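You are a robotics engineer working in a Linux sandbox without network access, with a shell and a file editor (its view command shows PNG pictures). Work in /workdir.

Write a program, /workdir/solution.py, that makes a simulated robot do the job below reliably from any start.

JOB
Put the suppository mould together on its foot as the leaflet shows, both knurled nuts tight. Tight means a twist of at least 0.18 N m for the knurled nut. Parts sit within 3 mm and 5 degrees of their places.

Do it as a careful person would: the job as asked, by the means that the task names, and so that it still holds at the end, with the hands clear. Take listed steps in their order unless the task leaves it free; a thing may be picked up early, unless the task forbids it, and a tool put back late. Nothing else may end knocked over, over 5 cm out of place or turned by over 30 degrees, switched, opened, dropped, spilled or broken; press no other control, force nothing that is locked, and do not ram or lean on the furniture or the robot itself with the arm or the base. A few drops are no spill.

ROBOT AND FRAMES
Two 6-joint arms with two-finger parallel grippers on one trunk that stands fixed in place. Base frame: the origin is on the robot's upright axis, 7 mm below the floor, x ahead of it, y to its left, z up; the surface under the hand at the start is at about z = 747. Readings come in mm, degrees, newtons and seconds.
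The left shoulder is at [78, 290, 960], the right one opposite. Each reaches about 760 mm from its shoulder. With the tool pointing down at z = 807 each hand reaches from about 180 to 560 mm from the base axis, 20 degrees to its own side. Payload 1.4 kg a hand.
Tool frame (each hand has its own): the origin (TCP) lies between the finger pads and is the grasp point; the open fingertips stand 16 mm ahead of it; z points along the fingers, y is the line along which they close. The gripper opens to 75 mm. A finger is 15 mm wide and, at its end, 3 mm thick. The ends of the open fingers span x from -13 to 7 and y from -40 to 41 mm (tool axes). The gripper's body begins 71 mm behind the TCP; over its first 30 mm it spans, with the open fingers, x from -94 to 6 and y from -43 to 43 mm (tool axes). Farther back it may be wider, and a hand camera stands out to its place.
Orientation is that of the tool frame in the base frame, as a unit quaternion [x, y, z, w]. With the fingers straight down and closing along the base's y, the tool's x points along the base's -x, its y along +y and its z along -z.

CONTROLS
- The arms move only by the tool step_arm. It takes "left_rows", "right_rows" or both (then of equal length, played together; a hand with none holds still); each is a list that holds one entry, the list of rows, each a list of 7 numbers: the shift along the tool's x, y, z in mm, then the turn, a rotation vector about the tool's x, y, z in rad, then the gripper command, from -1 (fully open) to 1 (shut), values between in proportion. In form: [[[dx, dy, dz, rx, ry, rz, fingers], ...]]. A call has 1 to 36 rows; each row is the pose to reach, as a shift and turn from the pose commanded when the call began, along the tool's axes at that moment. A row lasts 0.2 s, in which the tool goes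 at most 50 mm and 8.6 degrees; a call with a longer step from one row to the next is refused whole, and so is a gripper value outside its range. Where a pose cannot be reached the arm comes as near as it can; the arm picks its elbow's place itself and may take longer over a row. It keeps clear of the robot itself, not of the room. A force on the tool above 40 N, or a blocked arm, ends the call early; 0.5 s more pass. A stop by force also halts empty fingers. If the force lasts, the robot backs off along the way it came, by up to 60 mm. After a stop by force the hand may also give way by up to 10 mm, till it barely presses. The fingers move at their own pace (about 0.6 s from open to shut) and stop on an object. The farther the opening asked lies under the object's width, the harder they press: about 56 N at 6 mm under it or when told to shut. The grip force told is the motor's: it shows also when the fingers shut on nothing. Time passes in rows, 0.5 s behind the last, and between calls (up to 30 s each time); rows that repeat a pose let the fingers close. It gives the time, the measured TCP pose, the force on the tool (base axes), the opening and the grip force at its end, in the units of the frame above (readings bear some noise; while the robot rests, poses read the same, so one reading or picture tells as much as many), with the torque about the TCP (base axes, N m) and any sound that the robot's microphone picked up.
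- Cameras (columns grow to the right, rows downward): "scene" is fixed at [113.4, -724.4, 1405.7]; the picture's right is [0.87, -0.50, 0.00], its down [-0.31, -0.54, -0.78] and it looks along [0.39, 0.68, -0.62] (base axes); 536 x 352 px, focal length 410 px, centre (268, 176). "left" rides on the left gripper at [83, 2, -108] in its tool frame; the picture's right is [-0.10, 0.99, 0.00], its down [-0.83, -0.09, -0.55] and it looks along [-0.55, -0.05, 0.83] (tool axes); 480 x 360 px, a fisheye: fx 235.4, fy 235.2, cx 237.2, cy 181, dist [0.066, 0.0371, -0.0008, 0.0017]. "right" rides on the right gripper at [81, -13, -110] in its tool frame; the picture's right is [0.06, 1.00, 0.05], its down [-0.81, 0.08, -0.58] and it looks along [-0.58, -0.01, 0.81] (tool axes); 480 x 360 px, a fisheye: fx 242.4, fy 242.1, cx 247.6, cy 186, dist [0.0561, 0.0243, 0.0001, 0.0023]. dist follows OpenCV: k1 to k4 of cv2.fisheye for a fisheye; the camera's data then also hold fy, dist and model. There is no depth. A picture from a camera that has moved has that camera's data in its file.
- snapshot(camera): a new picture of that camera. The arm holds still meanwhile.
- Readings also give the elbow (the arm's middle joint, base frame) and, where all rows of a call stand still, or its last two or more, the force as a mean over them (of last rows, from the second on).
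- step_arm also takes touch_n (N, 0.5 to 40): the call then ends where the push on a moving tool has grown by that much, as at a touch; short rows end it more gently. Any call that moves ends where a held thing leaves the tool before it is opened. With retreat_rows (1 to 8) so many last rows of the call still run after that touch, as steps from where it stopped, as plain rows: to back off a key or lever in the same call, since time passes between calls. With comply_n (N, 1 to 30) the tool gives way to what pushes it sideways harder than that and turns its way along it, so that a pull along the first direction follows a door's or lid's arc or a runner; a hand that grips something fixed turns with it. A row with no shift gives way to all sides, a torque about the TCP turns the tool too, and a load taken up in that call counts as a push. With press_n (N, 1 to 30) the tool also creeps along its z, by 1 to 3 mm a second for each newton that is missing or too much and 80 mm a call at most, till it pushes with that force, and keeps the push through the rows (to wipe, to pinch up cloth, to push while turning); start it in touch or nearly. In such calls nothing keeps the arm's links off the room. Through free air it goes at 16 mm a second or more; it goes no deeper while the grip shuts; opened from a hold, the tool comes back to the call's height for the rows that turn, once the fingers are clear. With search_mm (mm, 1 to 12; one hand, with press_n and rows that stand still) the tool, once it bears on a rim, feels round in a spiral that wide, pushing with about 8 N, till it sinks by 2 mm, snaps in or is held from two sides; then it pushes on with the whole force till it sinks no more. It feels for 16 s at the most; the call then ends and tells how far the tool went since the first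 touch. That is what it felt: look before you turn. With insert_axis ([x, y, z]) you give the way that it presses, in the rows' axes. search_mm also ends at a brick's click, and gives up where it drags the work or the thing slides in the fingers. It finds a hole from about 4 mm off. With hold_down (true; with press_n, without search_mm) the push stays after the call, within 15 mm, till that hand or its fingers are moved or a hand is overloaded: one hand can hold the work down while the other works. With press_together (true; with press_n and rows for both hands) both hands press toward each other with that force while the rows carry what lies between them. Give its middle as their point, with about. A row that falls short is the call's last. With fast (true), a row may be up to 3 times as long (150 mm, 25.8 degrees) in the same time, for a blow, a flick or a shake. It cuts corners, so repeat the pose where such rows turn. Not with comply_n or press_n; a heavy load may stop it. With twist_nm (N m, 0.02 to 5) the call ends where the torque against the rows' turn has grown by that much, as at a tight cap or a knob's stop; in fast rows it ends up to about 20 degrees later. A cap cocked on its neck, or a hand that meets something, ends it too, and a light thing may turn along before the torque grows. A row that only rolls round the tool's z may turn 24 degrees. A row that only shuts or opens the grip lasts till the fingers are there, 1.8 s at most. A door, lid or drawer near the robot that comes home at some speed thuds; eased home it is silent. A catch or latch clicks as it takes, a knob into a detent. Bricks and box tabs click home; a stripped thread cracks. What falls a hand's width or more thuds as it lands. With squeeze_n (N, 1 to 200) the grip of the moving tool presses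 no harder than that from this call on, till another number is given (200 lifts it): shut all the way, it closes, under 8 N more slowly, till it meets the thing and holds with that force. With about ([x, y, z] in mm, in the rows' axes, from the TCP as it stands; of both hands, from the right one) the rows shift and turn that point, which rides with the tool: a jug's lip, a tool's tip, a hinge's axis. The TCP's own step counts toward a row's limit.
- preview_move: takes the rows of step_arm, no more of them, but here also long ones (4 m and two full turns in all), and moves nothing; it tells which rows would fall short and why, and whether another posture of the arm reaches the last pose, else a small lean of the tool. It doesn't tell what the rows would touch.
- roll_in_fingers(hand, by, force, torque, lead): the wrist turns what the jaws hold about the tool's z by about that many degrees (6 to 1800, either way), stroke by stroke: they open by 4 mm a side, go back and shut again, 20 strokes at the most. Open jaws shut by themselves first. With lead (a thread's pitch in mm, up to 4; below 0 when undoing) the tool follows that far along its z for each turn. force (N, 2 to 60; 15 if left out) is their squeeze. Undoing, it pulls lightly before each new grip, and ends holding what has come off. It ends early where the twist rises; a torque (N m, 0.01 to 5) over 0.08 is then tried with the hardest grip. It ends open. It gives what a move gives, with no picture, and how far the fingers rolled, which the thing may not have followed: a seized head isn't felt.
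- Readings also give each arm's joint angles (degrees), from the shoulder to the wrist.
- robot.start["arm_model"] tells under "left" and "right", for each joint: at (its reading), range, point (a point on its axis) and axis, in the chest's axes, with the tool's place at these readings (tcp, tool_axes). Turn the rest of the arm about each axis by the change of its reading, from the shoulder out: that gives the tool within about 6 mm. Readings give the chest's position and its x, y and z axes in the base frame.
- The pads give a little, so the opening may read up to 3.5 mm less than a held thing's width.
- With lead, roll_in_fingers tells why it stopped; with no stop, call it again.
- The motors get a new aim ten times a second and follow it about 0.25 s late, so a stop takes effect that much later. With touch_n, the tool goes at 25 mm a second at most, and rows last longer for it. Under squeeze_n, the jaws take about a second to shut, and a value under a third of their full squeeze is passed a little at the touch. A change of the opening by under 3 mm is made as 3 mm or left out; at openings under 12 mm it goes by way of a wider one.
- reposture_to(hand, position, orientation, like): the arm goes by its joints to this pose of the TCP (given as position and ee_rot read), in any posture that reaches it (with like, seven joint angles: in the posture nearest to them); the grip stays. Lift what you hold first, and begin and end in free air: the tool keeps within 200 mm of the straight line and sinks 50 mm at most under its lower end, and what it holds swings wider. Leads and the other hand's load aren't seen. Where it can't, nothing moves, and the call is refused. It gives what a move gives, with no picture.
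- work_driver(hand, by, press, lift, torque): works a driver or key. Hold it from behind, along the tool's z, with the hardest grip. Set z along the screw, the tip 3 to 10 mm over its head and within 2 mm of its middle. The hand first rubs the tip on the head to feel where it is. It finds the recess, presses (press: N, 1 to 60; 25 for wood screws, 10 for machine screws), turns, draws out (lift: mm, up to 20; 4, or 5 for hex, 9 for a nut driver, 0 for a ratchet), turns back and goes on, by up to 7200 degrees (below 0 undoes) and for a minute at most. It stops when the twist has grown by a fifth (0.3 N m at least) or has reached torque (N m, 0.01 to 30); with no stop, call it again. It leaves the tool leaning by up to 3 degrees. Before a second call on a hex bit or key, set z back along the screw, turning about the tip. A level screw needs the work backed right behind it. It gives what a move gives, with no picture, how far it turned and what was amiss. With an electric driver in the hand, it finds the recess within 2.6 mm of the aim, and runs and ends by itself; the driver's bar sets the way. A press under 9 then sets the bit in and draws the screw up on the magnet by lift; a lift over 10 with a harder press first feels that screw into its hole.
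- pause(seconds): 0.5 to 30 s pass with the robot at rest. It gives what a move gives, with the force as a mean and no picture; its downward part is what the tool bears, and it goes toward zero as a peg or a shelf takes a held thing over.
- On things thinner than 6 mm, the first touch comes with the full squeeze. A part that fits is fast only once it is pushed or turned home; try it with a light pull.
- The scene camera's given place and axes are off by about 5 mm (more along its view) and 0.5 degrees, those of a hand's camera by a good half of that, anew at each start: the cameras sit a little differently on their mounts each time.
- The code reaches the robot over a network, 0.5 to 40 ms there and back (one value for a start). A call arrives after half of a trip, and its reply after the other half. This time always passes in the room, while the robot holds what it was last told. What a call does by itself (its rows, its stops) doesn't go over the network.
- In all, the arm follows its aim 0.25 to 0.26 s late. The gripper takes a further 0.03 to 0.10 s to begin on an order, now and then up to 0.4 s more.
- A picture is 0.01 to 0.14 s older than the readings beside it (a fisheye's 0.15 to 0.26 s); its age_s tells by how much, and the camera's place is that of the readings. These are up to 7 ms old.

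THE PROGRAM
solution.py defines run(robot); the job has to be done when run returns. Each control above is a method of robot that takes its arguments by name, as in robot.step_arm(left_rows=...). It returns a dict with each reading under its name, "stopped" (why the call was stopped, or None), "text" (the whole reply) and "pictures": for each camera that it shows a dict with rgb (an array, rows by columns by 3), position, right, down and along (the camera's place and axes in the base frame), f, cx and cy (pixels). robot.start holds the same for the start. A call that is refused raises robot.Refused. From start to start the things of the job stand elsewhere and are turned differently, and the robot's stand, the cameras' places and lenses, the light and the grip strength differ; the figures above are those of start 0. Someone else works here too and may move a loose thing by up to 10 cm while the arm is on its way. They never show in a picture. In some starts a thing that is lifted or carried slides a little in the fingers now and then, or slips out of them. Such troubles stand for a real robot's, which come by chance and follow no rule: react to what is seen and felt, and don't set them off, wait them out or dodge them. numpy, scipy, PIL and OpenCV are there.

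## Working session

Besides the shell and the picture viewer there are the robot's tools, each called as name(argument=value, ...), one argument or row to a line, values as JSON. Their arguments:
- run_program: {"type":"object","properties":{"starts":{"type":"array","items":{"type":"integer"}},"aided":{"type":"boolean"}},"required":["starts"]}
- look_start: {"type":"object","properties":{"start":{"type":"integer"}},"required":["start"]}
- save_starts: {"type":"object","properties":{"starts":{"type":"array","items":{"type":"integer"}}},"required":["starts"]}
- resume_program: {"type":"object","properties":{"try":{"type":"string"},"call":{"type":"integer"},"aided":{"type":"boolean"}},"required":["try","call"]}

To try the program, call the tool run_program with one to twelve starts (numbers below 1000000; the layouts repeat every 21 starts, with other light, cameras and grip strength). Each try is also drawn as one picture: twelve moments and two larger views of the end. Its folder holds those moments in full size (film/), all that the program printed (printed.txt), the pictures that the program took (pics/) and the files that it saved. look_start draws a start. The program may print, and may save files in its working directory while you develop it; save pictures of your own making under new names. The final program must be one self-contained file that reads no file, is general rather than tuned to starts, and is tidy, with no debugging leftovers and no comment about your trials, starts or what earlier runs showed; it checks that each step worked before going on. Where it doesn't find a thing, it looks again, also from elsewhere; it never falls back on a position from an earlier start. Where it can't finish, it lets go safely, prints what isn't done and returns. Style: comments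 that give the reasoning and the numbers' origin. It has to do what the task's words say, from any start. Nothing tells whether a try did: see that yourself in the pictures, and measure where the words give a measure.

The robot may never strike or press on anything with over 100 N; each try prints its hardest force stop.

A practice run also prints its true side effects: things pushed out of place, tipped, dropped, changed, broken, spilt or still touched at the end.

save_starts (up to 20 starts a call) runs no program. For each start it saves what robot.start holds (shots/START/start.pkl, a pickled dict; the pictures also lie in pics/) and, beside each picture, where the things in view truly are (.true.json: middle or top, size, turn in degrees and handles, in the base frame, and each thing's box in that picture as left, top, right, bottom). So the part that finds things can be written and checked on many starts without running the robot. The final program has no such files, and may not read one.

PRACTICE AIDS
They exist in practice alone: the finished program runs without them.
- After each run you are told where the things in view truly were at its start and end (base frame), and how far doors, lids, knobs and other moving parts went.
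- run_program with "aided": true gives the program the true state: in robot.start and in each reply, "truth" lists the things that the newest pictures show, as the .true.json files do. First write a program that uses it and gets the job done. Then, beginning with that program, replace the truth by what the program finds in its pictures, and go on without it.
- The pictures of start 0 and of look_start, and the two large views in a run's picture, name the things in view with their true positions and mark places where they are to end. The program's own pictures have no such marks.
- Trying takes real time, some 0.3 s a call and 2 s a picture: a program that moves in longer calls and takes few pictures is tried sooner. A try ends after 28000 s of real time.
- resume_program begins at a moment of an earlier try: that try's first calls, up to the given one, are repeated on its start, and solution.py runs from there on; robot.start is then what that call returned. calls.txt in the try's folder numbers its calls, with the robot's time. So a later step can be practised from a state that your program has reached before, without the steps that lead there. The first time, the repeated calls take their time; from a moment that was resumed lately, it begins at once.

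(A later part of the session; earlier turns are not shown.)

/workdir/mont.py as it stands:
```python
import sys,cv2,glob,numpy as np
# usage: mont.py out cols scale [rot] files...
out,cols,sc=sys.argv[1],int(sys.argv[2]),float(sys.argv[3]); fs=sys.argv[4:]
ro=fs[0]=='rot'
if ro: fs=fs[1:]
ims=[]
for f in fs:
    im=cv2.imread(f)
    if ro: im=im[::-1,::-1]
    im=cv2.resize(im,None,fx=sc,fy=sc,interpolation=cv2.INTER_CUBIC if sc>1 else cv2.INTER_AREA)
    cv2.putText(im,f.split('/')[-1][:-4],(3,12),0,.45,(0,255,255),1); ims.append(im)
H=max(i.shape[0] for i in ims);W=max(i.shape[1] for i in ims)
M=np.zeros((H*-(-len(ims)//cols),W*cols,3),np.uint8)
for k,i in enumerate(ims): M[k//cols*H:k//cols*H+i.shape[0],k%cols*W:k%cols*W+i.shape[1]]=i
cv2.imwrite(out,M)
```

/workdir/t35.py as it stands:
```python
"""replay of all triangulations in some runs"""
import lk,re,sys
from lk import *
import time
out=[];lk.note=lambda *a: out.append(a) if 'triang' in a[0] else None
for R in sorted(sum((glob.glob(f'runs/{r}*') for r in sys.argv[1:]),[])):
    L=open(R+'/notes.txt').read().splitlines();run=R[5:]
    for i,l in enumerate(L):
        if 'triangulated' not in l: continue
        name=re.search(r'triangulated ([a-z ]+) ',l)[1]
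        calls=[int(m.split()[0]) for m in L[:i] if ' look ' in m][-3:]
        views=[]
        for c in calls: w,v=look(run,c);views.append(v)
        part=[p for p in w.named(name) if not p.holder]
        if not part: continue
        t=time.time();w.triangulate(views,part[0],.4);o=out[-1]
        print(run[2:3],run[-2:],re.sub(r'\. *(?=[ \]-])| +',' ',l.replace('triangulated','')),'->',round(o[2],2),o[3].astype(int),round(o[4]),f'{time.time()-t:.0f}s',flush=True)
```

```bash
cd /workdir && cat src/i_mover.py src/h_space.py
```

```text
# ----------------------------------------------------------------------------------------------
# Moving and looking, in true poses
# ----------------------------------------------------------------------------------------------

PARKED = {hand: np.array([35 * side, 4, 100, 74, 90, 0]) for hand, side in SIDE.items()}
DROOP = np.array([0, .25, .1, 0, 0, 0])     # where an empty arm comes to rest beyond its command
# Where each camera looks at the bench from: the wrist's bearing (inward) and distance, the hand's
# turn, the TCP's height and the tool's lean. They keep short of the tall things at the back.
LOOKOUTS = [(10, 300, 0, 930, 10), (50, 340, 0, 930, 10), (45, 450, -90, 950, 8), (15, 450, -90, 950, 8),
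            (-15, 420, -80, 975, 0), (-35, 420, 80, 975, 8), (-5, 450, 90, 950, 0), (25, 450, 90, 950, 8)]


def lookout(hand, bearing, distance, turn, height, lean):
    inward = -SIDE[hand]
    R = rz(inward * (bearing + turn)) @ ry(lean) @ DOWN
    wrist = SHOULDER[hand] * [1, 1, 0] + rz(inward * bearing) @ [distance, 0, height + WRIST_TO_TCP[2]]
    return joints(hand, pose(R, wrist + R @ WRIST_TO_TCP))


class Mover:
    def __init__(self, robot):
        self.robot, self.arms = robot, Arms(robot)
        self.world = World(self.arms)
        self.space = Space(self.world)
        self.trim = {hand: np.zeros(6) for hand in SIDE}
        self.searches = self.setbacks = 0

    def load(self, hand):
        return next((part for part in self.world.parts if part.holder == hand), None)

    # ---- moving ------------------------------------------------------------------------------

    def move(self, hand, path, force=0 * Z, **options):
        """Takes the joints along path while the tool bears its load and exerts force. The last posture
        is repeated, as the next picture will be a quarter of a second old."""
        if self.load(hand):
            force = force + WEIGHTS[self.load(hand).name] * self.world.scale ** 3 * Z
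        path = [q + lead(hand, q, force) + self.trim[hand] - DROOP for q in path]
        self.command(hand, path + 2 * path[-1:], **options)

    def command(self, hand, path, **options):
        stopped = self.arms.play(hand, path, **options)
        self.world.follow(self.arms.state())
        if stopped:
            raise Mishap(f"the {hand} arm stopped: {stopped}")

    def posture(self, hand, T):
        q = self.world.posture(hand, T)
        if leeway(q) < -3:
            raise Mishap(f"the {hand} arm does not reach")
        return q

    def straight(self, hand, T, step=5.0):
        """The postures along a straight line to T, each led by the friction of the joints that move."""
        start = self.world.tool(hand)
        d = gap(T, start)
        rows = 2 + int(max(norm(d[:3]) / step, np.degrees(norm(d[3:])) / 4))
        path = np.array([self.posture(hand, nudged(start, d * t)) for t in np.linspace(0, 1, rows + 1)])
        return path[1:] + .8 * FRICTION * np.tanh(np.diff(path, axis=0) * rows / .15)

    def glide(self, hand, T, step=5.0, force=0 * Z):
        self.move(hand, self.straight(hand, T, step), force)

    def settle(self, hand, T, within=1.0, tries=4, size=2.0):
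        """Brings the tool to T in free air, shaking out the friction and trimming off what remains."""
        for _ in range(tries):
            self.move(hand, shaken(self.arms.q(hand), self.posture(hand, T), size))
            d, lag = gap(T, self.world.tool(hand)), self.posture(hand, T) - self.arms.q(hand)
            note("  settle", d[:3], np.degrees(d[3:]), "lag", lag)  #DEV
            if norm(d * [1, 1, .35, 40, 40, 60]) < within:
                return
            self.trim[hand] += lag * (.4 + .6 * ramp(abs(lag), .15, .4))

    def fingers(self, hand, opening, squeeze=None):
        self.arms.opening[hand] = opening
        self.command(hand, [self.arms.aim[hand]] * 2, **({"squeeze_n": squeeze} if squeeze else {}))
        return self.world.state[hand].opening

    def outline(self, hand):
        """Points of the hand and its load, in the tool frame."""
        part = self.load(hand)
        fingers = [finger_points(round(o)) for o in (self.arms.opening[hand], self.world.state[hand].opening)]
        return np.vstack([HAND_POINTS, *fingers] + ([apply(part.T, part.kind.hull * self.world.scale)] if part else []))

    def route(self, hand, a, b):
        """Postures to pass between a and b: none if the way is free, else higher ones, else nearer ones."""
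        world, points = self.world, self.outline(hand)

        def height(q):
            return apply(world.tool(hand, q), points)[:, 2].min() - world.table

        def room(q):
            return self.space.room(apply(world.tool(hand, q), points), enough=min(25.0, height(q)))

        def raised(q, level):
            while height(q) < level and q[1] > LOWEST[1]:
                above = world.posture(hand, shift(8 * Z) @ world.tool(hand, q))
                q = above if leeway(above) > 0 else np.minimum(q + [0, -1, 0, 1, 0, 0], HIGHEST)
            return q

        def drawn_in(q):
            return np.r_[q[0], PARKED[hand][1:5], q[5]]

        routes = [[a, b]] + [[a, raised(a, level), raised(b, level), b] for level in (60, 95, 125, 160, 195)]
        routes.append(routes[-1][:2] + [drawn_in(a), drawn_in(b)] + routes[-1][2:])
        wanted, rooms = min(22.0, room(a), room(b)) - 1, []
        for stops in routes:
            rooms.append(min(room(q) for u, v in zip(stops, stops[1:]) for q in np.linspace(u, v, 2 + int(norm(v - u) / 2))))
            if rooms[-1] > wanted:
                return stops
        if max(rooms) < min(4.0, wanted):
            raise Mishap(f"no free way for the {hand} arm")
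        return routes[np.argmax(np.minimum(rooms, 13))]

    def travel(self, hand, q, opening=None):
        """Goes through free air to a posture. The other arm makes room first."""
        other = "left" if hand == "right" else "right"
        if q is not PARKED[hand] and abs(self.arms.q(other) - PARKED[other]).max() > 8:
            self.travel(other, PARKED[other])
        if not self.arms.aim_known[hand]:
            self.arms.reposture(hand, self.arms.aim[hand])
        if opening is not None:
            self.arms.opening[hand] = opening
        self.trim[hand] = np.zeros(6)
        stops = self.route(hand, self.arms.q(hand), q)
        self.move(hand, np.vstack([eased(u, v) for u, v in zip(stops, stops[1:])]))

    # ---- looking -----------------------------------------------------------------------------

    def picture(self, hand):
        return self.robot.snapshot(camera=hand)["pictures"][hand]

    def look(self, hand, strict=False):
        """Takes a picture. A part that has left its place is sought in the rest of it."""
        world = self.world
        view = world.view(hand, self.picture(hand))
        keep(self, view)  #DEV
        world.track(view)
        gone = [part for part in view.missed if part.holder == "table" and (strict or world.vacated(view, part))]
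        for part in gone:
            world.lose(part)
        world.discover([view], gone, .85)
        record(self, view, gone)  #DEV
        return view

    def vantages(self, point, across=0 * X):
        """Postures, each from another side, in which an empty hand looks aslant at a point from close by."""
        found = []
        for hand, turn in itertools.product(SIDE, range(0, 360, 30)):
            for lean, distance in itertools.product((0, 20, 40), (60, 110, 170)) if not self.load(hand) else ():
                R = rz(turn) @ ry(-lean) @ DOWN
                T = pose(R, point - distance * R[:, 2])
                cost = self.space.strain(hand, T, 0, rise=0) + abs(lean - 25) / 40 + distance / 50 + 2 * abs(rz(turn)[:, 0] @ across)
                if cost < np.inf:
                    sight = np.linspace(apply(T, self.world.mounts[hand][:3, 3]), point, 12)
                    cost += 3 * (self.space.fixed(sight).min() < 10)
                    found.append((cost, turn, hand, self.world.posture(hand, T)))
        while found:
            _, turn, hand, q = min(found, key=lambda post: post[0])
            yield hand, q
            found = [post for post in found if abs(wrap(post[1] - turn)) > 40]

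    def peer(self, hand, q):
        self.travel(hand, q, 0)
        return self.look(hand)

    def survey(self):
        """Looks at the whole bench with both hands, which also calibrates the arms."""
        world, views = self.world, []
        for hand in SIDE:
            world.measure_mount(hand, self.robot.start["pictures"][hand])
        for hand in SIDE:
            self.arms.reposture(hand, PARKED[hand])
        for hand in SIDE:
            for place in LOOKOUTS:
                self.move(hand, eased(self.arms.q(hand), lookout(hand, *place)))
                if self.arms.opening[hand]:
                    world.measure_mount(hand, self.picture(hand))
                    self.fingers(hand, 0)
                views.append(world.view(hand, self.picture(hand)))
            self.move(hand, eased(self.arms.q(hand), PARKED[hand]))
        world.calibrate(views)
        for view in views:
            world.track(view)
        world.discover(views, world.parts)
        for view in views:
            world.track(view)
        self.space.carve(views)
        world.follow(self.arms.state())

    def seek(self, part):
        """Looks for a lost part. One that has been in a hand may have fallen onto others; a faint sight of it there
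        is believed only when it is nowhere else."""
        return part.grip and self.scrutinise(part, .75) or self.scour(part) or part.grip and self.scrutinise(part, .4)

    def scrutinise(self, part, needed):
        """Looks closely at where a part was lost, from more sides unless it clearly lies on the table."""
        world, views = self.world, []
        for post in itertools.islice(self.vantages(np.r_[part.T[:2, 3], world.table + 60]), 3):
            views.append(self.peer(*post))
            world.discover(views[-1:], [part], .9)
            if part.holder:
                return True
        if len(views) > 1:
            world.triangulate(views, part, needed)
        return bool(part.holder)

    def scour(self, part):
        """Looks for a part on the table: from close to where it was, then from the lookouts, those that face that place
        first. Whatever faintly resembles it gets a close look. No two searches look from quite the same places."""
        world, checked = self.world, []
        note("seek", part.name, part.T[:3, 3])  #DEV
        self.searches += 1
        vary = np.sin(self.searches * np.array([1, 2, 3, 4, 5])) * [8, 10, 10, 0, 0] - [0, 10, 0, 0, 0]
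        last = np.r_[part.T[:2, 3], world.table + 20]

        def aside(post):
            camera = world.tool(*post) @ world.mounts[post[0]]
            return norm(camera[:2, 3] + 80 * camera[:2, 2] - last[:2])

        posts = [(hand, np.clip(lookout(hand, *(place + vary)), LOWEST, HIGHEST)) for hand in SIDE for place in LOOKOUTS]
        posts = [*itertools.islice(self.vantages(last + 40 * Z), 1), *sorted(posts, key=aside)]
        while posts and not part.holder:
            view = self.peer(*posts.pop(0))
            best = max(world.sightings(view, part, .42), key=lambda fit: fit.verdict, default=None)
            note("  sighting", best and (round(best.verdict, 2), best.T[:3, 3], part.kind.way(best.T), round(norm(best.T[:3, 3] - view.eye))))  #DEV
            if not best:
                continue
            spot = apply(best.T, part.kind.middle)
            again = any(norm(spot - other) < 25 for other in checked)
            if best.verdict > .75 - .13 * (again and norm(spot - last) < 220):
                world.discover([view], [part], min(best.verdict - .05, .75))
            elif not again:
                checked.append(spot)
                posts[:0] = itertools.islice(self.vantages(spot), 2)
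        return bool(part.holder)


# ----------------------------------------------------------------------------------------------
# Room to move in
# ----------------------------------------------------------------------------------------------

CELL = 10
HAND_POINTS = np.vstack(HAND_BODY + HAND_CAMERA)


class Space:
    """Whatever is not of the kit (leaflet, bottle, boxes) is mapped without being recognised: a point
    is free if some view looks through it onto the mat or a known part, and so is all above it."""

    def __init__(self, world):
        self.world = world
        self.cells = np.moveaxis(np.mgrid[0:1000:CELL, -900:900:CELL, 0:1][..., 0], 0, -1)
        # What has not been seen counts as tall, but not near the shoulders, where the hands start.
        reach = np.min([norm(self.cells[..., :2] - shoulder[:2]) for shoulder in SHOULDER.values()], 0)
        self.heights = np.where(reach < 400, 45.0, 240.0)
        self.field = None

    def carve(self, views):
        world = self.world
        for view in views:
            free = cv2.medianBlur((view.colours["mat"] > 127).astype(np.uint8), 5)
            for part in world.parts:
                if part.holder == "table" and (unit(world.hull(part) - view.eye) @ view.camera[:3, 2] > .1).all():
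                    view.paint(free, world.hull(part), 1, 3)
            free = cv2.erode(free * view.clear, np.ones((3, 3)))
            for height in (130, 80, 45, 20, 0):
                seen = sample(free, view.project(self.cells + (world.table + height) * Z)) > .5
                self.heights[seen] = np.minimum(self.heights[seen], height)
        x, y, z = self.cells[..., :1], self.cells[..., 1:2], np.arange(0, 400, CELL)
        taken = (z < self.heights[..., None]) | (x < PLATFORM[0]) & (abs(y) < PLATFORM[1]) & (z + world.table < PLATFORM[2])
        self.field = (ndimage.distance_transform_edt(~taken) - .5) * CELL

    def fixed(self, points):
        """The distance of each point from what is not of the kit."""
        cells = (points - self.cells[0, 0] - self.world.table * Z) / CELL
        return ndimage.map_coordinates(self.field, cells.T, order=1, mode="nearest")

    def room(self, points, ignore=(), enough=30.0):
        """The least distance of the points from everything but the table and the ignored parts."""
        world = self.world
        least = min(enough, self.fixed(points).min())
        points = points[points[:, 2] < world.table + 100 + least]
        for part in world.parts:
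            if part.holder and part.holder not in SIDE and part not in ignore and least > 0:
                origin = (part if part.holder == "table" else world.foot).T[:2, 3]
                radius = (part if part.holder == "table" else world.foot).kind.radius
                near = points[norm(points[:, :2] - origin) < radius * world.scale + least]
                if len(near):
                    least = min(least, world.distance(part, near).min())
        return least

    def hand_room(self, T, opening, touched=(), gone=()):
        """The room round a hand and between its fingers. These may be at the table and at the touched parts."""
        body = apply(T, HAND_POINTS)
        least = self.room(body, gone, min(20.0, body[:, 2].min() - self.world.table))
        fingers = finger_points(round(opening))
        return self.room(apply(T, np.vstack([fingers, fingers[::4] * [1, 0, 1]])), [*touched, *gone], least)

    def strain(self, hand, T, opening, touched=(), gone=(), rise=45):
        """How awkward it is to come down to T from so much higher: 0 if easy, infinite if impossible."""
        margin = leeway(self.world.posture(hand, T))
        if margin > 0:
            margin = min(margin, leeway(self.world.posture(hand, shift(rise * Z) @ T)) + 2)
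        room = self.hand_room(T, opening, touched, gone) if margin > 0 else 0
        return ramp(margin, 15, 0) + 2 * ramp(room, 14, 2) ** 2 if room > 2 else np.inf
```

```bash
cd /workdir && ls runs/050_start97/pics | head -30; ls runs/050_start97/pics | wc -l; ls -d runs/* | wc -l; du -sh runs; df -h . | tail -1
```

```text
000_left.json
000_left.png
000_right.json
000_right.png
000_scene.json
000_scene.png
005_left.json
005_left.png
007_left.json
007_left.png
009_left.json
009_left.png
012_left.json
012_left.png
014_left.json
014_left.png
017_left.json
017_left.png
021_left.json
021_left.png
024_left.json
024_left.png
026_left.json
026_left.png
030_right.json
030_right.png
033_right.json
033_right.png
035_right.json
035_right.png
528
148
11G	runs
/dev/vda        252G   15G   67G  19% /
```

save_starts(
  starts=[97,78,200,201,202,203,204,205,206,207,208,209,210,211,212,213,214,215,216,217],
)

```text
shots/97: start.pkl, pics/000_scene.true.json, pics/000_right.true.json, pics/000_left.true.json
shots/78: start.pkl, pics/000_scene.true.json, pics/000_right.true.json, pics/000_left.true.json
shots/200: start.pkl, pics/000_scene.true.json, pics/000_right.true.json, pics/000_left.true.json
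shots/201: start.pkl, pics/000_scene.true.json, pics/000_right.true.json, pics/000_left.true.json
shots/202: start.pkl, pics/000_scene.true.json, pics/000_right.true.json, pics/000_left.true.json
shots/203: start.pkl, pics/000_scene.true.json, pics/000_right.true.json, pics/000_left.true.json
shots/204: start.pkl, pics/000_scene.true.json, pics/000_right.true.json, pics/000_left.true.json
shots/205: start.pkl, pics/000_scene.true.json, pics/000_right.true.json, pics/000_left.true.json
shots/206: start.pkl, pics/000_scene.true.json, pics/000_right.true.json, pics/000_left.true.json
shots/207: start.pkl, pics/000_scene.true.json, pics/000_right.true.json, pics/000_left.true.json
shots/208: start.pkl, pics/000_scene.true.json, pics/000_right.true.json, pics/000_left.true.json
shots/209: start.pkl, pics/000_scene.true.json, pics/000_right.true.json, pics/000_left.true.json
shots/210: start.pkl, pics/000_scene.true.json, pics/000_right.true.json, pics/000_left.true.json
shots/211: start.pkl, pics/000_scene.true.json, pics/000_right.true.json, pics/000_left.true.json
shots/212: start.pkl, pics/000_scene.true.json, pics/000_right.true.json, pics/000_left.true.json
shots/213: start.pkl, pics/000_scene.true.json, pics/000_right.true.json, pics/000_left.true.json
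shots/214: start.pkl, pics/000_scene.true.json, pics/000_right.true.json, pics/000_left.true.json
shots/215: start.pkl, pics/000_scene.true.json, pics/000_right.true.json, pics/000_left.true.json
shots/216: start.pkl, pics/000_scene.true.json, pics/000_right.true.json, pics/000_left.true.json
shots/217: start.pkl, pics/000_scene.true.json, pics/000_right.true.json, pics/000_left.true.json
```

```bash
cd /workdir && python3 mont.py v/m.png 4 .6 rot $(for s in 97 78 200 201 202 203; do echo shots/$s/pics/000_left.png shots/$s/pics/000_right.png; done); ls runs/050_start97/pics/*.png | wc -l
```

```text
264
```

View /workdir/v/m.png

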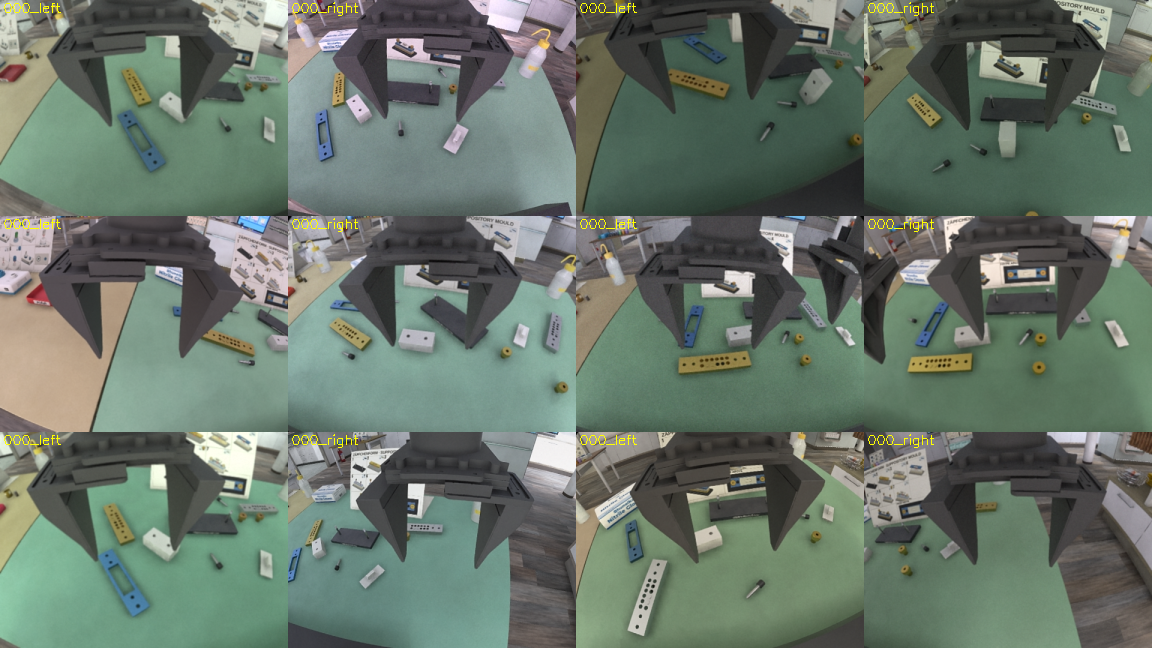

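```bash
cd /workdir && export OMP_NUM_THREADS=1 OPENBLAS_NUM_THREADS=1 && cat > t44.py <<'E'
import cv2,glob,numpy as np,sys
def chroma(f):
    rgb=cv2.imread(f)[...,::-1].astype(np.float32)
    r,g,b=np.log(cv2.GaussianBlur(rgb,(0,0),.7)+8).transpose(2,0,1)
    return r-g,b-g,g
def stats(f):
    red,blue,g=chroma(f)
    body=np.s_[325:355,200:280]
    rg,bg,gg=[np.median(c[body]) for c in (red,blue,g)]
    R,B=red-rg,blue-bg
    green=(R+B<-.15)&(R<-.05)&(B<0)
    return [rg,bg,gg,green.mean()]+[np.median(c[green]) if green.any() else 0 for c in (red,blue,g,R,B,R+B)]
np.set_printoptions(linewidth=200,suppress=True,precision=2)
if len(sys.argv)==1:
    fs=sorted(glob.glob('shots/*/pics/000_[lr]*t.png'))
    a=np.array([stats(f) for f in fs])
    print('grey r,b,g | share | mat r,b,g | rel r,b,sum')
    for p in (0,2,10,50,90,98,100): print(p,np.percentile(a,p,0))
    for i in np.argsort(-a[:,4]-a[:,5])[:8]: print(fs[i],a[i])
    print('slopes',np.polyfit(a[:,0],a[:,4],1),np.polyfit(a[:,1],a[:,5],1),'sd',a.std(0))
else:
  for run in sys.argv[1:]:
    for h in ('left','right'):
        fs=sorted(glob.glob(f'runs/{run}/pics/*_{h}.png'))
        a=np.array([stats(f) for f in fs[::2]]);print(run,h,len(a))
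        for p in (0,10,50,90,100): print(p,np.percentile(a,p,0))
E
python3 t44.py; python3 t44.py 050_start97 044_start78 050_start98
```

```text
grey r,b,g | share | mat r,b,g | rel r,b,sum
0 [-0.11 -0.13  3.84  0.32 -0.36 -0.33  4.57 -0.31 -0.32 -0.61]
2 [-0.08 -0.09  3.94  0.35 -0.34 -0.31  4.68 -0.3  -0.3  -0.59]
10 [-0.04 -0.07  4.05  0.41 -0.3  -0.26  4.82 -0.28 -0.23 -0.49]
50 [ 0.01  0.01  4.21  0.52 -0.24 -0.16  4.96 -0.24 -0.17 -0.41]
90 [ 0.06  0.08  4.4   0.6  -0.16 -0.05  5.13 -0.19 -0.09 -0.3 ]
98 [ 0.1   0.11  4.46  0.64 -0.11 -0.02  5.25 -0.16 -0.07 -0.25]
100 [ 0.12  0.12  4.58  0.65 -0.07  0.01  5.28 -0.16 -0.05 -0.24]
shots/97/pics/000_right.png [ 0.08  0.11  4.18  0.58 -0.13 -0.02  5.   -0.21 -0.12 -0.34]
shots/32/pics/000_right.png [-0.01  0.11  4.17  0.55 -0.17  0.01  4.93 -0.16 -0.1  -0.26]
shots/26/pics/000_left.png [ 0.05  0.08  4.36  0.52 -0.15 -0.02  5.04 -0.2  -0.09 -0.3 ]
shots/32/pics/000_left.png [ 0.    0.06  4.15  0.34 -0.16 -0.02  4.95 -0.17 -0.09 -0.25]
shots/19/pics/000_left.png [-0.01  0.04  4.24  0.5  -0.17 -0.03  4.83 -0.16 -0.07 -0.24]
shots/26/pics/000_right.png [-0.    0.09  4.26  0.58 -0.2  -0.01  5.1  -0.19 -0.1  -0.29]
shots/214/pics/000_left.png [ 0.05  0.09  4.12  0.54 -0.19 -0.02  5.04 -0.24 -0.11 -0.35]
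shots/16/pics/000_left.png [ 0.05  0.12  4.11  0.58 -0.2  -0.02  5.09 -0.25 -0.13 -0.38]
slopes [ 0.99 -0.24] [ 1.03 -0.16] sd [0.04 0.05 0.14 0.07 0.06 0.08 0.14 0.04 0.06 0.08]
050_start97 left 57
0 [-0.05 -0.04  3.7   0.01 -0.26 -0.18  4.7  -0.23 -0.16 -0.39]
10 [-0.04 -0.03  3.87  0.09 -0.25 -0.18  4.93 -0.23 -0.15 -0.38]
50 [-0.03 -0.02  4.02  0.39 -0.25 -0.17  5.02 -0.22 -0.15 -0.37]
90 [-0.02 -0.02  4.16  0.56 -0.24 -0.17  5.1  -0.21 -0.14 -0.35]
100 [-0.02 -0.02  4.27  0.66 -0.24 -0.16  5.19 -0.18 -0.13 -0.32]
050_start97 right 75
0 [ 0.06  0.09  3.49  0.   -0.14 -0.02  3.17 -0.22 -0.14 -0.36]
10 [ 0.07  0.11  3.67  0.39 -0.14 -0.02  4.82 -0.22 -0.13 -0.35]
50 [ 0.08  0.11  3.85  0.5  -0.13 -0.01  4.91 -0.21 -0.13 -0.34]
90 [ 0.08  0.12  3.99  0.62 -0.13 -0.01  4.99 -0.2  -0.12 -0.33]
100 [ 0.09  0.13  4.18  0.67 -0.04  0.03  5.04 -0.09 -0.09 -0.17]
044_start78 left 7
0 [-0.07 -0.08  3.7   0.17 -0.29 -0.15  4.57 -0.29 -0.12 -0.4 ]
10 [-0.04 -0.06  3.73  0.22 -0.28 -0.15  4.63 -0.29 -0.11 -0.4 ]
50 [-0.   -0.04  3.88  0.49 -0.28 -0.14  4.71 -0.28 -0.11 -0.39]
90 [ 0.   -0.03  4.12  0.58 -0.28 -0.14  4.74 -0.24 -0.08 -0.33]
100 [ 0.01 -0.02  4.15  0.59 -0.28 -0.14  4.78 -0.22 -0.06 -0.28]
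044_start78 right 51
0 [-0.06 -0.1   3.39  0.09 -0.28 -0.17  4.58 -0.24 -0.12 -0.35]
10 [-0.06 -0.09  3.58  0.12 -0.27 -0.16  4.63 -0.23 -0.11 -0.33]
50 [-0.05 -0.07  3.73  0.44 -0.27 -0.16  4.73 -0.22 -0.09 -0.31]
90 [-0.04 -0.05  3.97  0.78 -0.24 -0.15  4.83 -0.19 -0.07 -0.26]
100 [-0.03 -0.04  4.11  0.82 -0.23 -0.15  4.88 -0.18 -0.05 -0.23]
050_start98 left 12
0 [-0.03  0.04  3.99  0.37 -0.23 -0.1   5.   -0.22 -0.14 -0.36]
10 [-0.03  0.04  4.04  0.41 -0.23 -0.09  5.04 -0.21 -0.14 -0.35]
50 [-0.02  0.04  4.17  0.53 -0.23 -0.09  5.08 -0.21 -0.13 -0.34]
90 [-0.02  0.05  4.23  0.62 -0.23 -0.09  5.13 -0.2  -0.13 -0.33]
100 [-0.02  0.05  4.26  0.67 -0.23 -0.09  5.14 -0.2  -0.13 -0.33]
050_start98 right 161
0 [-0.02 -0.01  3.87  0.16 -0.22 -0.12  4.9  -0.24 -0.14 -0.37]
10 [ 0.    0.01  3.98  0.35 -0.21 -0.11  4.96 -0.23 -0.13 -0.36]
50 [ 0.01  0.01  4.08  0.42 -0.21 -0.11  5.04 -0.22 -0.12 -0.34]
90 [ 0.01  0.02  4.21  0.54 -0.21 -0.11  5.11 -0.21 -0.11 -0.33]
100 [ 0.02  0.03  4.4   0.75 -0.19 -0.1   5.18 -0.18 -0.09 -0.26]
```

```bash
cd /workdir && grep -n "tints" -r src/*.py dev.py off.py dry2.py t35.py | cut -c1-170; cat src/zdev.py; cat ed.py; cat off.py
```

```text
src/e_view.py:14:def colour_maps(rgb, tints):
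src/e_view.py:16:    same picture, which cancels the camera's cast and exposure. tints collects how green the mat is to this camera."""
src/e_view.py:19:    green = (red + blue < min(-.2, .8 * np.median(tints or [0]))) & (red < -.05) & (blue < -.02)
src/e_view.py:21:    tints.append(red0 + blue0)
src/e_view.py:69:    def __init__(self, picture, hand, state, tints):
src/e_view.py:75:        self.colours = {name: (255 * values).astype(np.uint8) for name, values in colour_maps(rgb, tints).items()}
src/f_world.py:37:        self.mounts, self.tints = {}, {hand: [] for hand in SIDE}
src/f_world.py:205:        view = View(picture, hand, self.state, self.tints[hand])
src/f_world.py:220:        view = View(picture, hand, self.state, self.tints[hand])


# ---- development hooks (not in the final build)
import pickle, time, traceback
np.set_printoptions(precision=2, suppress=True, linewidth=200)
DEV = SimpleNamespace(calls=0, looks=0, log=None, job=None, truth=None, mishaps=0, t0=time.time())
def note(*a):
    DEV.mishaps += a[0] == "MISHAP"
    if DEV.log is None: DEV.log = open("notes.txt", "w")
    print(DEV.calls, *(a[0] == "CHECKPOINT") * [f"[{time.time() - DEV.t0:.0f}]"], *[f"{x:.2f}" if isinstance(x, float) else x for x in a], file=DEV.log, flush=True)
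class Counting:
    def __init__(s, robot): s.robot = robot; s.start = pickle.load(open(RESUME, "rb"))["start"] if RESUME else robot.start; s.Refused = robot.Refused
    def __getattr__(s, name):
        f = getattr(s.robot, name)
        def g(**kw):
            DEV.calls += 1
            r = f(**kw)
            if name == "snapshot": DEV.truth = r.get("truth")
            if "heard" in r["text"] or "sound" in r["text"]: note("SOUND", [l for l in r["text"].splitlines() if "heard" in l or "sound" in l])
            return r
        return g
def record(job, v, gone=(), k=2):
    w = job.world
    im = cv2.resize(v.lens['rgb'][..., ::-1], None, fx=k, fy=k, interpolation=cv2.INTER_CUBIC).copy()
    for p in w.parts:
        if p.holder:
            o = Outline(v, p.kind.shape, w.frame(p), w.scale, w.others(p))
            for u in o.uv: cv2.circle(im, tuple(np.round((u + .5) * k - .5).astype(int)), 1, (0, 0, 255) if p in v.seen else (255, 255, 0), -1)
    cv2.imwrite(f"look{DEV.calls:04d}.jpg", im[::-1, ::-1], [1, 85])
    near = [(p, f) for p, f in v.fits.items() if f and (norm(f.T[:3, 3] - v.eye) < 230 or p in v.missed)]
    note("  look", v.hand[0], " ".join(f"{'' if p in v.seen else '!'}{p.name[:4]}:{f.verdict:.2f}/{f.share:.1f}/{f.surprise:.1f}" for p, f in near))
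    for p in gone: note("GONE", p.name, p.holder, p.T[:3, 3], p.kind.way(p.T))
def checkpoint(job, tag=""):
    w, a = job.world, job.arms
    extra = {k: v for k, v in vars(job).items() if k not in ("robot", "arms", "world", "space", "planner", "survey", "missing")}
    extra["steps"] = [SimpleNamespace(**{**vars(s), "part": s.part and w.parts.index(s.part)}) for s in job.steps]
    parts = [{k: ("foot" if isinstance(v, Part) else v) for k, v in vars(p).items() if k != "kind"} for p in w.parts]
    pickle.dump(dict(x=w.x, P=w.P, mounts=w.mounts, parts=parts, heights=job.space.heights, aim=a.aim, aim_known=a.aim_known, opening=a.opening,
                     reply={k: v for k, v in a.reply.items() if k != "pictures"}, extra=extra, calls=DEV.calls, start=job.robot.start), open(f"ck{DEV.calls}.pkl", "wb"))
    note("CHECKPOINT", tag)
def restore(cls, robot, path):
    d = pickle.load(open(path, "rb")); robot.start = d["start"]
    job = cls(robot); w, a = job.world, job.arms
    a.aim, a.aim_known, a.opening, a.reply = d["aim"], d["aim_known"], d["opening"], d["reply"]
    w.x, w.P, w.mounts, w.state = d["x"], d["P"], d["mounts"], a.state()
    for p, s in zip(w.parts, d["parts"]):
        vars(p).update(s); p.holder = w.foot if p.holder == "foot" else p.holder
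        if p.grip: vars(p.grip).setdefault("under", False)
    job.space.heights = d["heights"]; job.space.carve([]); vars(job).update(d["extra"]); DEV.calls = d["calls"]
    for s in job.steps: s.part = vars(s).get("part") and w.parts[s.part]
    return job
def keep(job, v):
    w = job.world
    pickle.dump(dict(x=w.x, P=w.P, mounts=w.mounts, state={h: vars(a) for h, a in w.state.items()}, hand=v.hand, truth=DEV.truth, parts=[("foot" if isinstance(p.holder, Part) else p.holder, p.T) for p in w.parts],
                     lens={**v.lens, "rgb": cv2.imencode(".jpg", v.lens["rgb"], [1, 97, cv2.IMWRITE_JPEG_SAMPLING_FACTOR, cv2.IMWRITE_JPEG_SAMPLING_FACTOR_444])[1]}), open(f"look{DEV.calls:04d}.pkl", "wb"))
def sub(f,*pairs):
    import glob
    f=glob.glob(f'/workdir/src/{f}*.py')[0];s=open(f).read()
    for a,b in zip(pairs[::2],pairs[1::2]):
        if isinstance(a,tuple):
            i=s.index(a[0]);j=s.index(a[1],i+1) if a[1] else len(s);s=s[:i]+b+s[j:]
        else:
            assert s.count(a)==1,(f,a,s.count(a))
            s=s.replace(a,b)
    open(f,'w').write(s)
"""offline replay of survey logs"""
from dev import *
import time
load(globals(),'f')
LOG=[]
def trace(tag,view,part,fit): LOG.append((tag,view,part,fit))
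NAMES={'mould foot':'foot','dust lid':'lid','knurled nut':'nut'}
class FakeArms:
    def __init__(s,L): s.robot=SimpleNamespace(start=L[0][1]); s.st={}; s.set(L[0][1])
    def set(s,r):
        for h in SIDE:
            q=joints(h,reading(r,h)); sw=s.st[h].swung if h in s.st else 0
            if h in s.st: sw=np.clip(sw+(q[0]-s.st[h].q[0])/.27,-1,1)
            s.st[h]=SimpleNamespace(q=q,swung=sw,opening=r[h+'_opening'])
    def state(s): return dict(s.st)
def overlay(w,v,k=1):
    im=cv2.resize(v.lens['rgb'][...,::-1],None,fx=k,fy=k,interpolation=cv2.INTER_CUBIC).copy()
    m=cv2.resize(v.clear,None,fx=k,fy=k)<.5; im[m]=im[m]*.7+[40,0,0]
    v.camera=w.camera(v.hand)
    for p in w.parts:
        if p.holder:
            o=Outline(v,p.kind.shape,w.frame(p),w.scale,w.others(p))
            for u in o.uv: cv2.circle(im,tuple(np.round((u+.5)*k-.5).astype(int)),1 if k>2 else 0,(0,0,255) if p in v.seen else (255,255,0),-1)
    return im[::-1,::-1]
def things_of(L):
    things={}
    for e in L:
        for t in e[1].get('truth',[]): things.setdefault(tuple(t['centre']),t)
    return list(things.values())
def report(w,things):
    E=[];s=''
    for p in w.parts:
        ts=[t for t in things if NAMES.get(t['name'],t['name'])==p.name]
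        if not p.holder: s+=f' MISSING {p.name}';continue
        T=w.frame(p);c=apply(T,p.kind.middle*w.scale)
        if not ts: continue
        t=min(ts,key=lambda t:norm(t['centre']-c));e=(c-t['centre'])[:2];E.append(e)
        if norm(e)>20: s+=f' WRONG {p.name} {c}'
        if p.trust<2: s+=f' weak {p.name}'
        if abs(np.degrees(np.arccos(T[2,2]))-t['tilt'])>8: s+=f' TILT {p.name}'
    sc=np.mean([t['size'][0]/184 for t in things if t['name'] in PLATES]);z=np.mean([t['foot_top_z'][0] for t in things if t['name'] in PLATES])
    E=np.array(E);return f'scale {w.scale-sc:+.3f} z {w.table-z:+.1f} off {np.median(E,0)} rms {norm(E-np.median(E,0)).mean():.1f}'+s
def replay(run,out=None):
    L=pickle.load(open(run+'/log.pkl','rb'));A=FakeArms(L);w=World(A);ims=[];views=[]
    for h in SIDE:
        if not w.measure_mount(h,L[0][1]['pictures'][h]): print('mount failed',h)
    for e in L[1:]:
        A.set(e[1]);w.follow(A.state())
        if e[0]=='snap':
            for h,pic in e[1]['pictures'].items():
                if h=='scene': continue
                if w.state[h].opening>70 and '008' not in run: w.measure_mount(h,pic);continue
                v=w.view(h,pic);v.n=len(views);views.append(v)
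    w.calibrate(views)
    for v in views: w.track(v)
    w.discover(views,w.parts)
    for v in views: w.track(v);ims.append(overlay(w,v))
    for p in w.parts: p.trust=sum(p in v.seen for v in views)
    if out:
        while len(ims)%5: ims.append(ims[0]*0)
        cv2.imwrite(out,np.vstack([np.hstack(ims[i:i+5]) for i in range(0,len(ims),5)]))
    w.views=views
    return w,things_of(L)
if __name__=='__main__':
    for st in sys.argv[1:]:
        t=time.time();w,things=replay(glob.glob(f'runs/0[01][90]_start{st}')[0],f'v/s{st}.png')
        print(st,f'{time.time()-t:.0f}s',report(w,things),'seen',sum(len(v.seen) for v in w.views),'missed',' '.join(f'{v.n}:{p.name[:5]}{v.fits[p].verdict*100:.0f}' for v in w.views for p in v.missed),flush=True)
```

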